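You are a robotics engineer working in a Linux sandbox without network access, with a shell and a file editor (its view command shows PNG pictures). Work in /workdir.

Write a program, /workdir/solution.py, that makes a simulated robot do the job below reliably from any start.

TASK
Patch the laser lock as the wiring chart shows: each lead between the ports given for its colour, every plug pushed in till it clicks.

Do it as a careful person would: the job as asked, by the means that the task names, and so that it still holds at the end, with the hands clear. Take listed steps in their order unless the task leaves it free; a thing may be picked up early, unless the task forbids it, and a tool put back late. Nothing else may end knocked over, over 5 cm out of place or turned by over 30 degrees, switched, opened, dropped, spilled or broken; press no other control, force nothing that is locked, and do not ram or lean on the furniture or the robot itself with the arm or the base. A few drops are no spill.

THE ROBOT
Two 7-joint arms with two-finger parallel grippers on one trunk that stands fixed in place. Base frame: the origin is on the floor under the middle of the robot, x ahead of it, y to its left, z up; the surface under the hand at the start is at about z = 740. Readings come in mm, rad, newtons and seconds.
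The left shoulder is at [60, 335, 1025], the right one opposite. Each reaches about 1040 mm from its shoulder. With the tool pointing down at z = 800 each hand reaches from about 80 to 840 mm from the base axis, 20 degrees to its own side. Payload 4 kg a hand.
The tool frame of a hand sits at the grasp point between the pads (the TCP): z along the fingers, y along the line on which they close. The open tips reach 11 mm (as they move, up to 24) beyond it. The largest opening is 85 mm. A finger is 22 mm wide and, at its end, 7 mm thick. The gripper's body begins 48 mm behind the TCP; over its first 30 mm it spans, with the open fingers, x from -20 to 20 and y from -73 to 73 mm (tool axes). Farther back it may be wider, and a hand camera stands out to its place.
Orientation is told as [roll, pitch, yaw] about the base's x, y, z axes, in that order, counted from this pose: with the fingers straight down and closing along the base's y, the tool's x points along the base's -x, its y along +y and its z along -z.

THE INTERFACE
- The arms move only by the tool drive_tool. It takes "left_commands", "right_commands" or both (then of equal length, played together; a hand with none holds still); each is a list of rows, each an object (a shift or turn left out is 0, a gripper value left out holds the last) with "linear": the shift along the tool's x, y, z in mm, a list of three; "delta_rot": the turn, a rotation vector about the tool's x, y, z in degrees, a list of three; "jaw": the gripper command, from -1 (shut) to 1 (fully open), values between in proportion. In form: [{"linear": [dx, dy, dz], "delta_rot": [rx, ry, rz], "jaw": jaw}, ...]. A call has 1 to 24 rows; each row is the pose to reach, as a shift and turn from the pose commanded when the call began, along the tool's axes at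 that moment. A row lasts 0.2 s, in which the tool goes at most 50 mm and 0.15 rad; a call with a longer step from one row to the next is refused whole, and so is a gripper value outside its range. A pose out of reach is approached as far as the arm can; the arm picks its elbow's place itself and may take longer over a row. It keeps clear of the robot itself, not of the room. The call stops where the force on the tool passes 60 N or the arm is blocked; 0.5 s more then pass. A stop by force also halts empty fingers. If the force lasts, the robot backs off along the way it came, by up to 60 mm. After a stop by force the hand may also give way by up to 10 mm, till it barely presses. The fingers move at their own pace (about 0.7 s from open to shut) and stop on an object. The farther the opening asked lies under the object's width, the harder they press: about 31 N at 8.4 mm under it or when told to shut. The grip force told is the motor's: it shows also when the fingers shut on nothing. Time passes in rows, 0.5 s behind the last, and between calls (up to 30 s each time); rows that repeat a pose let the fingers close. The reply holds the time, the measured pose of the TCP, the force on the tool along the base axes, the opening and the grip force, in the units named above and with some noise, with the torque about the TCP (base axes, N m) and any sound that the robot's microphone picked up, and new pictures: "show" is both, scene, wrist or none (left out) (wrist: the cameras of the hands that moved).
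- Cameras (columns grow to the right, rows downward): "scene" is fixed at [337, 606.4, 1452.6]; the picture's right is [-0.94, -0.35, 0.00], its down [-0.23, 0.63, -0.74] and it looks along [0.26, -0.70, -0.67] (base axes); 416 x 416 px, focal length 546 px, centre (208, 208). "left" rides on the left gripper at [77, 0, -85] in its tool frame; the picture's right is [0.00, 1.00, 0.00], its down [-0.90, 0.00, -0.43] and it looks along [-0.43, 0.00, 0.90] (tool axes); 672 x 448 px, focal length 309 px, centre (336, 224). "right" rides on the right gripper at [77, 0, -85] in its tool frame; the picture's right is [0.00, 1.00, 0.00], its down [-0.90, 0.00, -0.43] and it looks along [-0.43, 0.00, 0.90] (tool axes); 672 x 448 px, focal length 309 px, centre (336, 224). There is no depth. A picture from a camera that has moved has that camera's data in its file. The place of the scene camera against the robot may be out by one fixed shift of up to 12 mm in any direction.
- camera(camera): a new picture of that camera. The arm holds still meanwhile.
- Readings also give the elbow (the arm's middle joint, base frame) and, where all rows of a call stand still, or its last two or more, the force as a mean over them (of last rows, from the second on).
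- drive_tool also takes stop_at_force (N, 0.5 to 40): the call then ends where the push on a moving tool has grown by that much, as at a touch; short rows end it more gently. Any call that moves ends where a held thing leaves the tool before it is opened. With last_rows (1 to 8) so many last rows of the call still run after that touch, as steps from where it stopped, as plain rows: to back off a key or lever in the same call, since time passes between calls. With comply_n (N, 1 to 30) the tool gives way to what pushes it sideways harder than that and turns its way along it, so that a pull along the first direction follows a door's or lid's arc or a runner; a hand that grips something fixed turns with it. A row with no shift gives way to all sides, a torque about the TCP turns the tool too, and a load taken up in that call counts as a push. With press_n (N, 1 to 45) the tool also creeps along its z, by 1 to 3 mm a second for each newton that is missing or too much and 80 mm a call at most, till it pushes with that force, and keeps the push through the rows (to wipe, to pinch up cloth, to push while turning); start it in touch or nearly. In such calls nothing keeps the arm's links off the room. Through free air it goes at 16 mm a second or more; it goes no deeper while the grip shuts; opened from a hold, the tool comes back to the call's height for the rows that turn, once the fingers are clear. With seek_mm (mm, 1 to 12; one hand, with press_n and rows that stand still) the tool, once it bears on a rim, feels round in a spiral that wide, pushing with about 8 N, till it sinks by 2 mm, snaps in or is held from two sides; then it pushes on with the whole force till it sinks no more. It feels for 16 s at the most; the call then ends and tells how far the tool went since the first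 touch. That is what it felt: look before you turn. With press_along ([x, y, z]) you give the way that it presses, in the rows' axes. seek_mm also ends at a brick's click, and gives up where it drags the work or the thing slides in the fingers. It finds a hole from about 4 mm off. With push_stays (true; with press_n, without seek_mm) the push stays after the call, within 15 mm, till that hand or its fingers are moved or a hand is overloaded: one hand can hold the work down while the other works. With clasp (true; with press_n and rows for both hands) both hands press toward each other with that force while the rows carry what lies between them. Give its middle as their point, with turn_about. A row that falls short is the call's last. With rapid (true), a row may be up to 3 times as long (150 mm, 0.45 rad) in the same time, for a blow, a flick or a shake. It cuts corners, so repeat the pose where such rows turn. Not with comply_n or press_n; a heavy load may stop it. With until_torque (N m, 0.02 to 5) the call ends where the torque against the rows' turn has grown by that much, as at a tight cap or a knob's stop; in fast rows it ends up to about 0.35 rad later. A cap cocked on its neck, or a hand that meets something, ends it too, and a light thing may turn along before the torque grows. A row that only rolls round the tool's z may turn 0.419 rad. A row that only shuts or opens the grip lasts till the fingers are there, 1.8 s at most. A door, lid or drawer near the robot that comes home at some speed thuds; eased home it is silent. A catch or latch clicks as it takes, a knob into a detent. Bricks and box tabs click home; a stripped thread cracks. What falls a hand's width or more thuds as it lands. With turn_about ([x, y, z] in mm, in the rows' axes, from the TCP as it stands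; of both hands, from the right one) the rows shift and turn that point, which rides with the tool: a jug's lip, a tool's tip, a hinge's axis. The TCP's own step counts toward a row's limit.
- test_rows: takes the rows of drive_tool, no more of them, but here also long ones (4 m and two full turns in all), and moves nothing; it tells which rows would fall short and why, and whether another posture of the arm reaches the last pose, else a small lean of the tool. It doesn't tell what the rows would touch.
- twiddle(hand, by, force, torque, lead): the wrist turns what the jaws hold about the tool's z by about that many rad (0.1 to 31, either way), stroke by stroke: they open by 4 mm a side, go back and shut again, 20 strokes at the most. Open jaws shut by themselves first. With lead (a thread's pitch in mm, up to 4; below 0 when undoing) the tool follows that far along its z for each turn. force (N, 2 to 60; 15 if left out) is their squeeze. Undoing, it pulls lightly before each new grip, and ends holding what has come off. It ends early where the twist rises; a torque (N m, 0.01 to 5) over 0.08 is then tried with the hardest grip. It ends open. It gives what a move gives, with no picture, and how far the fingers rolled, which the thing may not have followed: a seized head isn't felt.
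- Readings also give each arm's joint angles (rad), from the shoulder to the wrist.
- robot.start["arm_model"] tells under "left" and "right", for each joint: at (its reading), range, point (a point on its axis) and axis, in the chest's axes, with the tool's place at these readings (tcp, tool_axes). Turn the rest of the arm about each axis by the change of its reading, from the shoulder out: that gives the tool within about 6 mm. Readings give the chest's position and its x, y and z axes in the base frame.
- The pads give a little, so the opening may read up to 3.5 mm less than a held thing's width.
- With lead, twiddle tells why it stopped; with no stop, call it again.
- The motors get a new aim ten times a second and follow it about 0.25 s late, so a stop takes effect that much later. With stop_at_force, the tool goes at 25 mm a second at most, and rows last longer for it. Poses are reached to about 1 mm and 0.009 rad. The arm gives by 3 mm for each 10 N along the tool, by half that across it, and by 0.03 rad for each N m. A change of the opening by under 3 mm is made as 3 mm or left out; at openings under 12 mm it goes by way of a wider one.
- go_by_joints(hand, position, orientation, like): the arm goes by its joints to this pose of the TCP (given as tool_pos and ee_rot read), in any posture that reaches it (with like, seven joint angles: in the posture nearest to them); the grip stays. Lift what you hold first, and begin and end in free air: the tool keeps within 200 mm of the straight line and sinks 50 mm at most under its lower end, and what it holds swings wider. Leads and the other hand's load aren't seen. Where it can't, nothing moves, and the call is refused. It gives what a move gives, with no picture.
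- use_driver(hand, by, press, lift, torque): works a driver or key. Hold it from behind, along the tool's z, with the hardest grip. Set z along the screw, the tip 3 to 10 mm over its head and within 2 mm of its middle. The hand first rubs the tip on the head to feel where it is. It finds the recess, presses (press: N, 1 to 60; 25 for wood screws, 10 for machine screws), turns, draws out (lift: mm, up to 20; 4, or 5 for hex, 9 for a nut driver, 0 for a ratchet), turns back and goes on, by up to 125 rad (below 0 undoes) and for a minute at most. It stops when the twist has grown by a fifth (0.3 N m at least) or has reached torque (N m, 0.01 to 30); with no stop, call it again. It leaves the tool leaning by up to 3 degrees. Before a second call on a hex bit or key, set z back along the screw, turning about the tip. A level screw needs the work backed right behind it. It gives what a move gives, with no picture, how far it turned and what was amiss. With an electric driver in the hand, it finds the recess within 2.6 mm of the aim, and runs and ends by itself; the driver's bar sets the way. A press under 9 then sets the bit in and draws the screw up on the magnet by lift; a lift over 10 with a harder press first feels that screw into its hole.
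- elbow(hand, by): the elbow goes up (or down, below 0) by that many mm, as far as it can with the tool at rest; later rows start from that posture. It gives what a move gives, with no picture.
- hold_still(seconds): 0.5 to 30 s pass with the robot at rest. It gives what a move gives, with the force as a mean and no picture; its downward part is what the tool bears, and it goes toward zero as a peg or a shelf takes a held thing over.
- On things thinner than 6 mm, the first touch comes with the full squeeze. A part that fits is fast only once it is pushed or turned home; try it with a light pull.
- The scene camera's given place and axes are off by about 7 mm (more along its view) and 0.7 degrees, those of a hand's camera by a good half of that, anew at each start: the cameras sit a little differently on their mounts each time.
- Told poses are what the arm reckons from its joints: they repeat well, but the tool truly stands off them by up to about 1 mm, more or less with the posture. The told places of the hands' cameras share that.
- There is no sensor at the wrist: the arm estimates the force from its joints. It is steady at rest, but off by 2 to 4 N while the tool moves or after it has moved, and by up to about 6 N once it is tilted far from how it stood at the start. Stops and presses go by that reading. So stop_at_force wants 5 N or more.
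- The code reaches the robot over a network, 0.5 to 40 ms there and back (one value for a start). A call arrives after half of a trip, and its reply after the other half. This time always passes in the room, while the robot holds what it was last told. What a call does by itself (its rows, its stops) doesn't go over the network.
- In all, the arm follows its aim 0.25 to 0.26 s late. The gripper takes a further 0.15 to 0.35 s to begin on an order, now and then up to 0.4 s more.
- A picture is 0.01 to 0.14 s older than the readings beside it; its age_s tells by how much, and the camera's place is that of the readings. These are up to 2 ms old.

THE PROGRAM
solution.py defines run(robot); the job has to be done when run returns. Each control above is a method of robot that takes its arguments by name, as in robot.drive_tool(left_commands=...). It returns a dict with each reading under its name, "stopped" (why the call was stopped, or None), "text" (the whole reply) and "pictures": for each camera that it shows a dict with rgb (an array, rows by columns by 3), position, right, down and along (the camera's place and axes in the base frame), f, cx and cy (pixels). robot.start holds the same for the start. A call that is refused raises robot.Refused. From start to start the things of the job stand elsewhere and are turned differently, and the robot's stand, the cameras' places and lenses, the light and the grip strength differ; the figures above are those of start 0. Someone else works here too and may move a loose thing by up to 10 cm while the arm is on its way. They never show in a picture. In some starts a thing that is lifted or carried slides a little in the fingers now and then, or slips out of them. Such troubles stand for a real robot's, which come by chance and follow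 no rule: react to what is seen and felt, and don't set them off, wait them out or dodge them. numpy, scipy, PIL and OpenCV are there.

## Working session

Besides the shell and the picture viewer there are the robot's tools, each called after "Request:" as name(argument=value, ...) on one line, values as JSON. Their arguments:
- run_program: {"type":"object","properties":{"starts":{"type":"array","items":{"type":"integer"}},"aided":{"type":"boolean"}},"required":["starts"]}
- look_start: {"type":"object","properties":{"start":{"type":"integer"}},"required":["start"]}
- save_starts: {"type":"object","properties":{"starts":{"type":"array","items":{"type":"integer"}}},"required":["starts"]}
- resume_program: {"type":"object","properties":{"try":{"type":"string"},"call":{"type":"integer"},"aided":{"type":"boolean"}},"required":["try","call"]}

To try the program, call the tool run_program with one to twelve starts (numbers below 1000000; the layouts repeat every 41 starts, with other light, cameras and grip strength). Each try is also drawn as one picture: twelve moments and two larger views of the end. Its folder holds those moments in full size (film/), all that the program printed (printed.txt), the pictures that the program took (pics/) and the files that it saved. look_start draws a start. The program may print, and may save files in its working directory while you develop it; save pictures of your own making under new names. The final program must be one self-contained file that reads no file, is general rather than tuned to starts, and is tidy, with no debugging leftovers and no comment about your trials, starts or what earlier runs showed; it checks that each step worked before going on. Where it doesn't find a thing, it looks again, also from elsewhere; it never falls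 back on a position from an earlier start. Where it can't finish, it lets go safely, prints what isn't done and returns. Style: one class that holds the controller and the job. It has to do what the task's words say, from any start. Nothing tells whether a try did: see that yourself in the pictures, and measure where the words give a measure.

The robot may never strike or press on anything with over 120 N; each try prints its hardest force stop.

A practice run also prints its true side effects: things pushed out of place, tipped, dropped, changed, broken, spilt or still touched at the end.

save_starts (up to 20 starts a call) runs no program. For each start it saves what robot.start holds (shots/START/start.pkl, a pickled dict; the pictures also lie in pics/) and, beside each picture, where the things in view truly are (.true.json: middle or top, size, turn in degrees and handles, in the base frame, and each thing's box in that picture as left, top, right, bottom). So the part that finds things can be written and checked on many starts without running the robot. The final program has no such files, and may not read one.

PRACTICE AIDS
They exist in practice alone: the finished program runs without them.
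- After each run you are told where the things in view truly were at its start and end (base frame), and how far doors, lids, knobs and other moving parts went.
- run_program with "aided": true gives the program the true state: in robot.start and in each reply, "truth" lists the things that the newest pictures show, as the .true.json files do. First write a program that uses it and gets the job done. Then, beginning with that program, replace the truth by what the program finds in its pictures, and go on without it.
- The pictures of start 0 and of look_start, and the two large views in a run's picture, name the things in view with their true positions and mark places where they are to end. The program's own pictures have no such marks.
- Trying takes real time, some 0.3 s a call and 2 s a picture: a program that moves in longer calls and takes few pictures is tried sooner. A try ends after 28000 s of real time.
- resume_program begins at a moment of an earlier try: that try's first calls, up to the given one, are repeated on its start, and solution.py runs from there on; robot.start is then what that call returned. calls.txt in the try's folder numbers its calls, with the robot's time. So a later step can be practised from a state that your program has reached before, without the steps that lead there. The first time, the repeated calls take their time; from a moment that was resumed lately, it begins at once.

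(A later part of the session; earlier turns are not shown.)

```bash
cd /workdir; cat src/main.py
```

```text
"""Patch the laser lock as its wiring chart shows.

Each hand calibrates its camera on the row of ports.  Then, plug by plug, a hand finds a loose plug,
takes it by its boot, measures how it sits in the fingers and pushes it into its port till it clicks.
Lengths are in mm, angles in degrees, places in the robot's base frame unless said otherwise.
"""
from types import SimpleNamespace

import cv2
import numpy as np
from scipy.ndimage import map_coordinates
from scipy.optimize import least_squares, linear_sum_assignment
from scipy.spatial.transform import Rotation

TABLE = 740.0
UP = np.array([0.0, 0.0, 1.0])
COLOURS = ("red", "green", "blue", "yellow")

# The lock: its ports from left to right, and its solid parts as (front, back, |side| from, |side| to, height).
PORT_NAMES = ("RAMP SYNC", "RAMP OUT", "DETECTOR OUT", "SERVO ERROR", "SERVO SWEEP",
              "SERVO FAST", "SERVO SLOW", "CURRENT MOD", "PIEZO IN", "PIEZO MON")
PORT_PITCH, PORT_HEIGHT, HOLE_RADIUS = 46.0, 42.0, 3.0
LOCK_PARTS = ((3, 160, -238, 238, 100), (3, 10, -253, 253, 100), (-26, 5, 236, 251, 90), (-26, 5, -251, -236, 90))

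# A plug, measured along its axis from its middle; sections are (from, radius, to, radius, coloured).
PLUG_RADIUS, PLUG_REAR, BOOT_REAR, BOOT_FRONT, KNURL_FRONT, PIN_TIP = 6.5, -21.0, -12.7, 4.0, 16.0, 24.0
PLUG_SECTIONS = ((-45, 2.0, PLUG_REAR, 2.0, True), (PLUG_REAR, 3.55, BOOT_REAR, 3.55, True),
                 (BOOT_REAR, 5.1, -11.2, 6.45, True), (-11.2, 6.45, BOOT_FRONT, 6.45, True),
                 (BOOT_FRONT, PLUG_RADIUS, KNURL_FRONT, PLUG_RADIUS, False))

# The robot.  Gripper layers are (tool z, half size in x, half size in y) at the working opening.
SIDE = {"left": 1, "right": -1}
TOOL_DOWN = np.diag([-1.0, 1.0, -1.0])
FULL_OPENING, OPENING, FINGER_TIP, PAD_HALF = 85.0, 23.0, 24.0, 11.0
GRIPPER_LAYERS = ((24, 11, 19), (10, 11, 20), (-2, 11, 26), (-14, 13, 27), (-28, 20, 43), (-48, 20, 55),
                  (-69, 20, 66), (-80, 38, 66), (-110, 45, 60))
FINGER_OUTLINE = np.array([(19, 9, -55), (11, 9, 26), (12, 21, 26), (14, 30, -2), (19, 50, -25), (19, 72, -55)], float)
ELBOW_OUT = [-0.8, 0.8, -1.6, 1.7, 0.8, 1.5, 2.2]
TRAVEL_HEIGHT, CARRY_HEIGHT, GRIP_TILT = TABLE + 150, TABLE + 78, 10.0


class Setback(Exception):
    """A step did not work out; the job goes on from a fresh look."""


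# ---------------------------------------------------------------------------------------- geometry

def frame(yaw, pitch=0.0):
    """Axes (ahead, left, up) of something that heads along yaw with its nose up by pitch."""
    return Rotation.from_euler("ZY", [yaw, -pitch], degrees=True).as_matrix()


def tool_frame(yaw=0.0, tilt=0.0):
    """Axes of a tool that points down, leans ahead by tilt and has its camera behind."""
    return frame(yaw, tilt) @ TOOL_DOWN


def heading(axes):
    return float(np.degrees(np.arctan2(axes[1, 0], axes[0, 0])))


def elevation(axes):
    return float(np.degrees(np.arcsin(axes[2, 0])))


def turn_between(axes, other):
    """The rotation vector, in the first axes, that turns them into the other ones."""
    return Rotation.from_matrix(axes.T @ other).as_rotvec(degrees=True)


def port_places(panel):
    """The ten ports of a panel (x, y, z, yaw), from left to right."""
    return panel[:3] + np.outer(PORT_PITCH * (4.5 - np.arange(10)), frame(panel[3])[:, 1])


def gripper_hull():
    """Points all round the gripper and its camera, in the tool's frame."""
    line = np.linspace(-1, 1, 13)
    square = np.array([p for k in line for p in ((k, -1), (k, 1), (-1, k), (1, k))])
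    depths, half_x, half_y = np.array(GRIPPER_LAYERS[::-1], float).T
    rings = [np.c_[square * [np.interp(z, depths, half_x), np.interp(z, depths, half_y)], np.full(len(square), z)]
             for z in np.arange(FINGER_TIP, depths[0], -6.0)]
    return np.vstack(rings + [np.c_[square * [22, 25] + [77, 0], np.full(len(square), -72.0)]])


GRIPPER_HULL = gripper_hull()


# ---------------------------------------------------------------------------------------- cameras

def mounted(view, mount):
    """The view with its camera's place corrected by a shift and a turn."""
    view.origin = view.told_origin + view.told_axes @ mount[:3]
    view.axes = view.told_axes @ Rotation.from_rotvec(mount[3:]).as_matrix()
    return view


def project(view, points):
    local = (points - view.origin) @ view.axes
    return local[..., :2] / np.maximum(local[..., 2:], 1.0) * view.f + view.centre


def on_plane(view, pixels, point, normal):
    """Where the rays through these pixels meet a plane."""
    flat = (pixels - view.centre) / view.f
    rays = np.concatenate([flat, np.ones_like(flat[..., :1])], -1) @ view.axes.T
    return view.origin + rays * ((point - view.origin) @ normal / (rays @ normal))[..., None]


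def sample(image, pixels, outside=0.0):
    return map_coordinates(image, [pixels[..., 1], pixels[..., 0]], order=1, cval=outside)


def colour_maps(rgb):
    """The strength of each lead colour in every pixel, the masks of where it is pure, and the mask of metal."""
    r, g, b = np.moveaxis(cv2.GaussianBlur(rgb.astype(np.float32), (0, 0), 0.6), 2, 0)
    peak = np.maximum(np.maximum(r, g), b) + 6
    strength = {"red": r - np.maximum(g, b), "green": g - np.maximum(r, b),
                "blue": b - np.maximum(r, g), "yellow": np.minimum(r, g) - b}
    # Yellow bleaches in highlights, so less is asked of bright pixels.
    least = {"red": 0.42 * peak, "green": 0.33 * peak - 2, "blue": 0.22 * peak,
             "yellow": np.interp(peak, (0, 185, 235), (0, 78, 48))}
    masks = {c: (strength[c] > least[c]).astype(np.float32) for c in COLOURS}
    tint = peak - 6 - np.minimum(np.minimum(r, g), b)
    return strength, masks, ((g - r < 0.08 * peak) & (tint < 0.36 * peak)).astype(np.float32)


def make_view(picture, mount):
    u, _, vt = np.linalg.svd(np.stack([picture["right"], picture["down"], picture["along"]], 1))
    view = SimpleNamespace(rgb=picture["rgb"], f=picture["f"], centre=np.array([picture["cx"], picture["cy"]], float),
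                           told_origin=np.array(picture["position"], float), told_axes=u @ vt)
    view.strength, view.masks, view.metal = colour_maps(view.rgb)
    view.spots = dark_spots(view.rgb)
    view.sight = np.ones(view.rgb.shape[:2], np.float32)
    return mounted(view, mount)


def hide(view, corners):
    """Mark what lies behind the convex body with these corners as out of sight."""
    pixels = np.clip(project(view, corners), -30000, 30000).astype(np.int32)
    cv2.fillConvexPoly(view.sight, cv2.convexHull(pixels), 0)


# ---------------------------------------------------------------------------------------- ports

def dark_spots(rgb):
    """Centres and areas of the small, round, dark blobs of a picture."""
    grey = cv2.GaussianBlur(cv2.cvtColor(rgb, cv2.COLOR_RGB2GRAY).astype(np.float32), (0, 0), 0.6)
    found = []
    for level in (8, 12, 17, 23, 30, 38, 47, 57, 68):
        _, _, stats, centres = cv2.connectedComponentsWithStats((grey < level).astype(np.uint8))
        w, h, area = stats[1:, 2:].T
        keep = (area >= 4) & (area < 400) & (area > 0.55 * w * h) & (w < 2.8 * h) & (h < 2.8 * w)
        found += [(*c, a) for c, a in zip(centres[1:][keep], area[keep])]
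    found, spots = np.array(found).reshape(-1, 3), []
    while len(found):
        near = np.linalg.norm(found[:, :2] - found[0, :2], axis=1) < 1.5
        spots.append(found[near].mean(0))
        found = found[~near]
    return np.array(spots).reshape(-1, 3)


def hole_sized(view, places):
    """Which of the view's spots have the size of a port's hole, were they at these places."""
    sight = places - view.origin
    depth = np.maximum(sight @ view.axes[:, 2], 1.0)
    expected = np.pi * (HOLE_RADIUS * view.f) ** 2 * np.abs(sight[..., 0]) / depth ** 3
    return (view.spots[:, 2] > 0.25 * expected) & (view.spots[:, 2] < 2.0 * expected)


def find_port_row(view, least):
    """The panel whose row of holes shows in the view with both ends and at least so many holes, or None."""
    places = on_plane(view, view.spots[:, :2], (TABLE + PORT_HEIGHT) * UP, UP)
    places = places[hole_sized(view, places) & (places[:, 0] > view.origin[0])]
    best, best_score = None, 0.0
    for left in places:
        for right in places:
            span = left - right
            if abs(np.linalg.norm(span) / (9 * PORT_PITCH) - 1) > 0.06 or span[1] < 2 * abs(span[0]):
                continue
            row = np.linspace(left, right, 10)
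            miss = np.linalg.norm(row[:, None] - places, axis=2).min(1)
            score = np.maximum(5.0 - miss, 0).sum()
            if (miss < 4).sum() >= least and score > best_score:
                best, best_score = np.r_[row.mean(0), np.degrees(np.arctan2(-span[0], span[1]))], score
    return best


def match_holes(view, panel, gate):
    """The ports whose holes show within gate mm of where they are expected, and their pixels."""
    ports, pixels = [], []
    for port, place in enumerate(port_places(panel)):
        spots = view.spots[hole_sized(view, place), :2]
        miss = np.linalg.norm(spots - project(view, place), axis=1) * np.linalg.norm(place - view.origin) / view.f
        if len(spots) and miss.min() < gate:
            ports.append(port)
            pixels.append(spots[miss.argmin()])
    return ports, np.array(pixels).reshape(-1, 2)


def adjust(views, panel, mount):
    """Fit the panel's pose and the camera's mount to the holes in several views; also tells how many fitted."""
    state = np.r_[panel, mount]
    doubt = np.array([3.0, 3.0, 4.0, 0.008, 0.008, 0.008])
    for gate in (12.0, 5.0, 2.0):
        matches = [match_holes(mounted(view, state[4:]), state[:4], gate) for view in views]

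        def residuals(x):
            errors = [(project(mounted(view, x[4:]), port_places(x)[ports]) - pixels).ravel() / 0.5
                      for view, (ports, pixels) in zip(views, matches)]
            return np.concatenate(errors + [x[4:] / doubt, [x[2] - TABLE - PORT_HEIGHT]])

        state = least_squares(residuals, state, loss="soft_l1", x_scale=np.r_[1, 1, 1, 0.2, doubt / 3]).x
    return state[:4], state[4:], [len(ports) for ports, _ in matches]


# ---------------------------------------------------------------------------------------- plugs

def probes(along, across, radius):
    """Points (along, across, toward the camera) on the near side of a cylinder, or beside it."""
    return np.array([(t, v, np.sqrt(max(radius ** 2 - v * v, 0.0))) for t in along for v in across])


PROBES = {"boot": probes((-10, -6, -2, 1), (-4.3, 0, 4.3), PLUG_RADIUS),
          "relief": probes((-19, -16), (-1.5, 1.5), 3.5),
          "knurl": probes((7, 10, 13), (-3.5, 0, 3.5), PLUG_RADIUS),
          "flank": probes((-10, -4, 2), (-9.5, 9.5), 0),
          "neck": probes((-31, -28, -25), (-4.7, 4.7), 0)}


def likeness(view, colour, centres, directions):
    """How well plugs of this colour at these centres and directions would explain the view (up to 1)."""
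    side = np.cross(directions, view.origin - centres)
    side /= np.linalg.norm(side, axis=-1, keepdims=True)
    basis = np.stack([np.broadcast_to(directions, side.shape), side, np.cross(side, directions)], -2)
    pixels = {part: project(view, centres[..., None, :] + points @ basis) for part, points in PROBES.items()}
    own = {part: sample(view.masks[colour], uv, float(part == "neck")).mean(-1) for part, uv in pixels.items()}
    metal = sample(view.metal * view.sight, pixels["knurl"]).mean(-1)
    return (0.5 * own["boot"] + 0.2 * own["relief"] + 0.3 * metal
            - 0.5 * own["knurl"] - 0.3 * own["flank"] - 0.6 * own["neck"])


def draw_plug(view, centre, axes, corner, size):
    """The share of each pixel in a window of the view that the plug's coloured parts cover."""
    fine = 4
    canvas = np.zeros((size[1] * fine, size[0] * fine), np.uint8)
    turns = np.linspace(0, 2 * np.pi, 20, endpoint=False)
    circle = np.outer(np.cos(turns), axes[:, 1]) + np.outer(np.sin(turns), axes[:, 2])
    abreast = (view.origin - centre) @ axes[:, 0]
    for t0, r0, t1, r1, coloured in sorted(PLUG_SECTIONS, key=lambda s: -max(s[0] - abreast, abreast - s[2])):
        rims = centre + np.r_[t0 * axes[:, 0] + r0 * circle, t1 * axes[:, 0] + r1 * circle]
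        outline = np.round(((project(view, rims) - corner + 0.5) * fine - 0.5) * 16).astype(np.int32)
        cv2.fillConvexPoly(canvas, cv2.convexHull(outline), 255 * coloured, cv2.LINE_8, 4)
    return cv2.resize(canvas, tuple(size), interpolation=cv2.INTER_AREA).astype(np.float32) / 255


def coverage(view, colour, corner, size):
    """The share of each pixel in a window of the view that has this colour."""
    middle = tuple(corner + (size - 1) / 2)
    mask = cv2.morphologyEx(cv2.getRectSubPix(view.masks[colour], tuple(size), middle), cv2.MORPH_CLOSE, np.ones((3, 3)))
    strength = cv2.getRectSubPix(view.strength[colour], tuple(size), middle)
    small, large = np.ones((3, 3), np.uint8), np.ones((5, 5), np.uint8)
    near = cv2.dilate(mask, small)
    outside = cv2.blur(strength * (1 - near), (7, 7)) / np.maximum(cv2.blur(1 - near, (7, 7)), 1e-3)
    share = (strength - outside) / np.maximum(cv2.dilate(strength * mask, large) - outside, 5.0)
    return np.maximum(np.clip(share, 0, 1) * near, cv2.erode(mask, large))


def fit_plug(views, plug, doubt):
    """Refine a plug on its outline in the views; doubt is (along, across, up, yaw, pitch)."""
    windows = []
    for view in views:
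        rear, front = project(view, plug.centre + np.outer((-32, 14), plug.axes[:, 0]))
        margin = 14 * view.f / np.linalg.norm(plug.centre - view.origin)
        corner = np.floor(np.minimum(rear, front) - margin).astype(int)
        size = np.clip(np.ceil(np.maximum(rear, front) + margin).astype(int) - corner, 8, 300)
        pixels = np.stack(np.meshgrid(*map(np.arange, size)), -1) + corner
        before_cord = ((pixels - rear) @ (front - rear) > 0).astype(np.float32)
        windows.append((view, corner, size, coverage(view, plug.colour, corner, size), before_cord))

    def pose(x):
        return plug.centre + plug.axes @ x[:3], plug.axes @ frame(x[3], x[4])

    def misfit(x, blur):
        errors = [(draw_plug(view, *pose(x), corner, size) - seen) * used for view, corner, size, seen, used in windows]
        return np.concatenate([cv2.GaussianBlur(error, (0, 0), blur).ravel() for error in errors])

    x, weight = np.zeros(5), 1 / np.square(doubt)
    for blur in (3, 3, 3, 3, 2, 2, 1.5, 1, 1, 1, 1):
        slopes = np.array([(misfit(x + d, blur) - misfit(x - d, blur)) / (2 * d.sum())
                           for d in np.diag([0.4, 0.4, 0.4, 1.5, 1.5])], float)
        x -= np.linalg.solve(slopes @ slopes.T + np.diag(weight), slopes @ misfit(x, blur) + weight * x)
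    centre, axes = pose(x)
    return make_plug(plug.colour, centre, axes, max(likeness(v, plug.colour, centre, axes[:, 0]) for v in views))


def make_plug(colour, centre, axes, score=0.0):
    return SimpleNamespace(colour=colour, centre=centre, axes=axes, score=float(score))
< truncated lines 300-418 >
...le."""
        if self.tcp[2] < TRAVEL_HEIGHT - 5:
            self.move(np.r_[self.tcp[:2], TRAVEL_HEIGHT], step=25)

    def travel(self, tcp, tool, opening=OPENING):
        """Take the empty hand to a pose above the table's things and let it settle there."""
        self.rise()
        self.reach(np.r_[tcp[:2], max(tcp[2], TRAVEL_HEIGHT)], tool, opening=opening, rest=2)
        if tcp[2] < TRAVEL_HEIGHT:
            self.reach(tcp, tool, step=25, rest=2)

    def park(self):
        """Take the working hand to its own side, high up and with the elbow out."""
        self.rise()
        place = [450.0, 400.0 * SIDE[self.hand], TABLE + 290]
        try:
            self.now = self.robot.go_by_joints(hand=self.hand, position=place, orientation=[0, 0, 0], like=ELBOW_OUT)
            self.trust_readings()
        except self.robot.Refused:
            self.move(np.array(place), tool_frame())

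    def use(self, hand):
        if self.hand not in (None, hand):
            self.park()
        self.hand = hand

    # ------------------------------------------------------------------ looking

    def solids(self):
        """The lock's parts and the seated plugs, as boxes in the panel's frame that stand on the table."""
        sides = [PORT_PITCH * (4.5 - port) for port in self.filled]
        return np.array([*LOCK_PARTS, *((-41, 0, y - 7, y + 7, PORT_HEIGHT + 7) for y in sides)], float)

    def look(self):
        """A picture from the working hand, with what the fingers and the lock hide marked as out of sight."""
        view = make_view(self.robot.camera(camera=self.hand)["pictures"][self.hand], self.mounts[self.hand])
        for side in (1, -1):
            finger = (FINGER_OUTLINE + [0, (self.width - OPENING) / 2, 0]) * [1, side, 1]
            hide(view, self.tcp + finger @ self.tool.T)
        if self.hand in self.panels:
            for index, (x0, x1, y0, y1, top) in enumerate(self.solids()):
                bottom = 0 if index < len(LOCK_PARTS) else PORT_HEIGHT - 7
                box = np.array([(x, y, z) for x in (x0, x1) for y in (y0, y1) for z in (bottom, top)])
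                hide(view, np.r_[self.panel[:2], TABLE] + box @ frame(self.panel[3]).T)
        return view

    def before_panel(self, distance, y, height):
        """The place at this y of the base and this height that is so far in front of the ports."""
        x, middle, _, yaw = self.panel
        return np.array([x - distance - (y - middle) * np.tan(np.radians(yaw)), y, TABLE + height])

    def find_panel(self):
        for x, y, height in ((400, 0, 240), (420, -90, 220), (420, 90, 220), (470, 0, 200), (370, 0, 280)):
            if self.move(np.array([x, y, TABLE + height]), tool_frame(0, 35), opening=FULL_OPENING, rest=3):
                panel = find_port_row(self.look(), max(2, 8 - len(self.filled)))
                if panel is not None:
                    return panel
        raise Setback("the lock's ports were not found")

    def calibrate(self, panel):
        """Measure the panel as the working hand finds it, and how that hand's camera sits on its mount."""
        self.panels[self.hand] = panel
        y, views = np.clip(panel[1] + 60 * SIDE[self.hand], -80, 80), []
        for distance, height, yaw, tilt in ((110, 160, 0, 35), (70, 90, 28, 22), (70, 90, -28, 22),
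                                            (60, 65, 0, GRIP_TILT), (40, 150, 0, 5)):
            if self.move(self.before_panel(distance, y, height), tool_frame(yaw, tilt), opening=FULL_OPENING, rest=4):
                views.append(self.look())
        panel, mount, counts = adjust(views, panel, self.mounts[self.hand])
        if sum(count >= 3 for count in counts) < 3:
            raise Setback("the ports did not show well enough to measure them")
        self.panels[self.hand], self.mounts[self.hand] = panel, mount

    def read_chart(self):
        self.wiring = {"yellow": (1, 4), "blue": (2, 3), "green": (5, 7), "red": (6, 8)}

    def open_ports(self, colour):
        return [port for port in self.wiring[colour] if port not in self.filled]

    def survey(self):
        """The loose plugs that are still wanted, looking from one place after another till some show."""
        wanted = [colour for colour in self.wiring if self.open_ports(colour)]
        plugs = []
        for distance, offset in ((60, 0), (40, 200), (40, -200), (150, 0), (-30, 330), (-30, -330), (140, 250), (140, -250)):
            if offset:
                self.use("left" if offset > 0 else "right")
            try:
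                self.travel(self.before_panel(distance, self.panel[1] + offset, 270), tool_frame())
            except Setback:
                continue
            view = self.look()
            for colour in wanted:
                for plug in find_plugs(view, colour):
                    known = [p for p in plugs if p.colour == colour]
                    if len(known) < len(self.open_ports(colour)) and all(
                            np.linalg.norm(p.centre - plug.centre) > 12 for p in known):
                        plug.clutter = clutter(view, plug.centre - 6 * plug.axes[:, 0], plug.axes, PLUG_RADIUS)
                        plugs.append(plug)
            if plugs:
                break
        return plugs

    # ------------------------------------------------------------------ planning

    def clearance(self, tcp, tool):
        """How far the gripper in this pose keeps from the lock and the seated plugs."""
        points = (tcp + GRIPPER_HULL @ tool.T - np.r_[self.panel[:2], TABLE]) @ frame(self.panel[3])
        boxes = self.solids()[:, None]
        gaps = np.stack([np.maximum(boxes[..., 0] - points[:, 0], points[:, 0] - boxes[..., 1]),
                         np.maximum(boxes[..., 2] - points[:, 1], points[:, 1] - boxes[..., 3]),
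                         points[:, 2] - boxes[..., 4]])
        return float(np.linalg.norm(np.maximum(gaps, 0), axis=0).min())

    def grip_pose(self, plug, along=-6.0):
        """The pose in which the pads stand either side of the boot, their tips just above the table."""
        yaw = heading(plug.axes)
        tool = tool_frame(yaw, GRIP_TILT)
        tcp = plug.centre + along * frame(yaw)[:, 0] - tool @ [1.0, 0.0, 19.5]
        tcp[2] = TABLE + 1.2 - (tool @ [PAD_HALF, 0, FINGER_TIP])[2]
        return tcp, tool

    def strain(self, hand, tcp, tool):
        """How awkward a pose is for an arm: 0 when it is easy, over 1 when it is about out of reach."""
        wrist = tcp - 250 * tool[:, 2] - np.array([60, 335 * SIDE[hand], 1025])
        stretch = np.linalg.norm(wrist)
        twist = SIDE[hand] * (np.degrees(np.arctan2(wrist[1], wrist[0])) - heading(tool @ TOOL_DOWN))
        return max(0.0, (290 - stretch) / 40, (stretch - 640) / 70, (twist - 20) / 35, (-twist - 130) / 40)

    def choose(self, plugs):
        """The plug to take next, its port and the hand for it."""
        options = []
        places = port_places(self.panel)
        for plug in plugs:
            ports = sorted(self.open_ports(plug.colour))
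            partner = next((p for p in plugs if p.colour == plug.colour and p is not plug), None)
            cost = 30 * plug.clutter + 2 * sum(np.linalg.norm(plug.centre - p) < 15 for p in self.setbacks)
            if partner is None:
                port = min(ports, key=lambda k: np.linalg.norm(places[k] - plug.centre))
            else:
                # The left plug takes the left port, and goes first unless it would cross its partner.
                side = 1 if plug.centre[1] > partner.centre[1] else -1
                port = ports[0] if side > 0 else ports[1]
                cost += float(side * (places[port][1] - partner.centre[1]) < 30)
            tcp, tool = self.grip_pose(plug)
            cost += 20 * (self.clearance(tcp, tool) < 3) + (self.panel[0] - plug.centre[0]) / 100
            for hand in SIDE:
                strain = max(self.strain(hand, tcp, tool),
                             self.strain(hand, places[port] + [-32, 0, 20], tool_frame(0, GRIP_TILT)))
                options.append((cost + 6 * strain ** 2 + 0.4 * (hand != self.hand) - SIDE[hand] * plug.centre[1] / 300, plug, port, hand))
        return min(options, key=lambda option: option[0])[1:]

    # ------------------------------------------------------------------ handling a plug

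    def sight_plug(self, plug):
        """Look at a plug from above; the plug as it now shows, and the view."""
        yaw = heading(plug.axes)
        self.travel(np.r_[(plug.centre + 25 * plug.axes[:, 0])[:2], TRAVEL_HEIGHT], tool_frame(yaw, 0))
        view = self.look()
        near = [p for p in find_plugs(view, plug.colour) if np.linalg.norm(p.centre - plug.centre) < 20]
        if not near:
            raise Setback(f"the {plug.colour} plug is no longer where it was")
        return near[0], view

    def pick(self, plug):
        """Take a plug by its boot; the plug in the tool's frame."""
        plug, above = self.sight_plug(plug)
        tcp, tool = self.grip_pose(plug)
        if self.clearance(tcp, tool) < 2:
            raise Setback(f"there is no room for the fingers at the {plug.colour} plug")
        self.travel(np.r_[tcp[:2], TRAVEL_HEIGHT], tool)
        self.reach(tcp + 35 * UP, tool, step=15, rest=3, **({"stop_at_force": 6} if self.clearance(tcp, tool) < 25 else {}))
        close = self.look()
        if fit_plug([close], plug, (3, 3, 1, 5, 3)).score < 0.5:
            raise Setback(f"the {plug.colour} plug is no longer where it was")
        plug = fit_plug([above, close], plug, (3, 3, 1.5, 5, 6))
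        tcp, tool = self.grip_pose(plug)
        self.reach(tcp + 14 * UP, tool, step=8, stop_at_force=7)
        self.move(tcp, tool, step=4, rest=1, stop_at_force=7)
        if self.tcp[2] > tcp[2] + 3:
            raise Setback(f"something lies under the fingers at the {plug.colour} plug")
        self.set_opening(0)
        if not 11.0 < self.width < 14.5:
            raise Setback(f"the fingers did not close on the {plug.colour} plug alone")
        held = make_plug(plug.colour, self.tool.T @ (plug.centre - self.tcp) * [1, 0, 1],
                         self.tool.T @ frame(heading(self.tool @ TOOL_DOWN), elevation(plug.axes)))
        self.carry(self.tcp + 25 * UP, self.tool, rest=2)
        return self.measure_held(held, self.look())

    def measure_held(self, held, view):
        """How the plug now sits in the fingers, in the tool's frame."""
        tcp, tool = self.tcp, self.tool
        plug = fit_plug([view], make_plug(held.colour, tcp + tool @ held.centre, tool @ held.axes), (3, 2, 0.7, 0.4, 8))
        if self.width < 10 or plug.score < 0.4:
            raise Setback(f"the {held.colour} plug slipped in the fingers")
        return make_plug(held.colour, tool.T @ (plug.centre - tcp), tool.T @ plug.axes, plug.score)

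    def carry(self, tcp, tool, **options):
        """Move with a plug in the hand, stopping if its cord snags."""
        if not self.move(tcp, tool, stop_at_force=10, **options):
            raise Setback("the plug could not be carried on")

    def aim(self, held, tip):
        """The pose that holds the plug square to the panel with its pin's tip at this place."""
        axes = frame(self.panel[3])
        tool = axes @ held.axes.T
        return tip - PIN_TIP * axes[:, 0] - tool @ held.centre, tool

    def bring(self, held, port):
        """Carry the plug over the other leads to the front of its port."""
        inward = frame(self.panel[3])[:, 0]
        place = port_places(self.panel)[port]
        tcp, tool = self.aim(held, place - 28 * inward)
        height = tcp[2] + CARRY_HEIGHT - place[2]
        retreat = max(0.0, (self.tcp - tcp) @ inward)
        self.carry(np.r_[self.tcp[:2], height], self.tool)
        if retreat > 5:
            self.carry(self.tcp - (retreat + 5) * inward, self.tool)
        self.carry(np.r_[tcp[:2], height], tool)
        self.carry(tcp, tool, rest=3)

    def insert(self, held, port):
        """Line the plug up with its port by sight and push it home."""
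        axes = frame(self.panel[3])
        view = self.look()
        held = self.measure_held(held, view)
        ports, pixels = match_holes(view, self.panel, 4.0)
        if port not in ports:
            raise Setback(f"{PORT_NAMES[port]} does not show where it was")
        place = on_plane(view, pixels[ports.index(port)], self.panel[:3], axes[:, 0])
        self.carry(*self.aim(held, place - 5 * axes[:, 0]), within=0.8, rest=2)
        if not self.push():
            raise Setback(f"the {held.colour} plug did not click into {PORT_NAMES[port]}")

    def push(self):
        """Push the held plug in, step by step, then take the load off the arm; True if it clicked."""
        axes = frame(self.panel[3])
        start, idle, sent, clicked = self.tcp, self.force, np.zeros(3), False
        step = 6 * axes[:, 0]
        while not clicked and sent @ axes[:, 0] < 45:
            self.drive(step, step=2, rest=2)
            sent += step
            clicked = "snap" in str(self.now.get("heard", ""))
            load = (self.force - idle) @ axes
            if (self.tcp - start) @ axes[:, 0] > 18 or load[0] < -45 or self.now["stopped"]:
                break
            step = axes @ np.r_[3.0, 0.1 * load[1:]]
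        self.drive(self.tcp - self.commanded[self.hand][0] + 0.5 * axes[:, 0], step=5, rest=2)
        return clicked

    def let_go(self):
        """Lay down what the hand holds, or just open it, and lift it clear."""
        if 3 < self.width < OPENING - 4 and self.tcp[2] > TABLE + 30:
            self.move(np.minimum(self.tcp, self.before_panel(90, self.tcp[1], 400)), stop_at_force=10)
            self.move(np.r_[self.tcp[:2], TABLE + FINGER_TIP + 3], step=10, stop_at_force=6)
        self.set_opening(OPENING)
        self.rise()

    # ------------------------------------------------------------------ the whole job

    def patch_one(self):
        plugs = self.survey()
        if not plugs:
            raise Setback("no loose plug was found")
        plug, port, hand = self.choose(plugs)
        self.setbacks.append(plug.centre)
        self.use(hand)
        held = self.pick(plug)
        self.bring(held, port)
        self.insert(held, port)
        self.setbacks.pop()
        self.filled.add(port)
        self.set_opening(OPENING)
        self.rise()

    def run(self):
        for self.hand in SIDE:
            self.trust_readings()
            self.park()
        panel = self.find_panel()
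        self.read_chart()
        for hand in ("right", "left"):
            self.use(hand)
            self.calibrate(panel)
        for _ in range(14):
            if len(self.filled) == 8:
                break
            try:
                self.patch_one()
            except Setback as setback:
                print(f"Trying again: {setback}.")
                self.let_go()
        self.park()


def run(robot):
    Patcher(robot).run()
```

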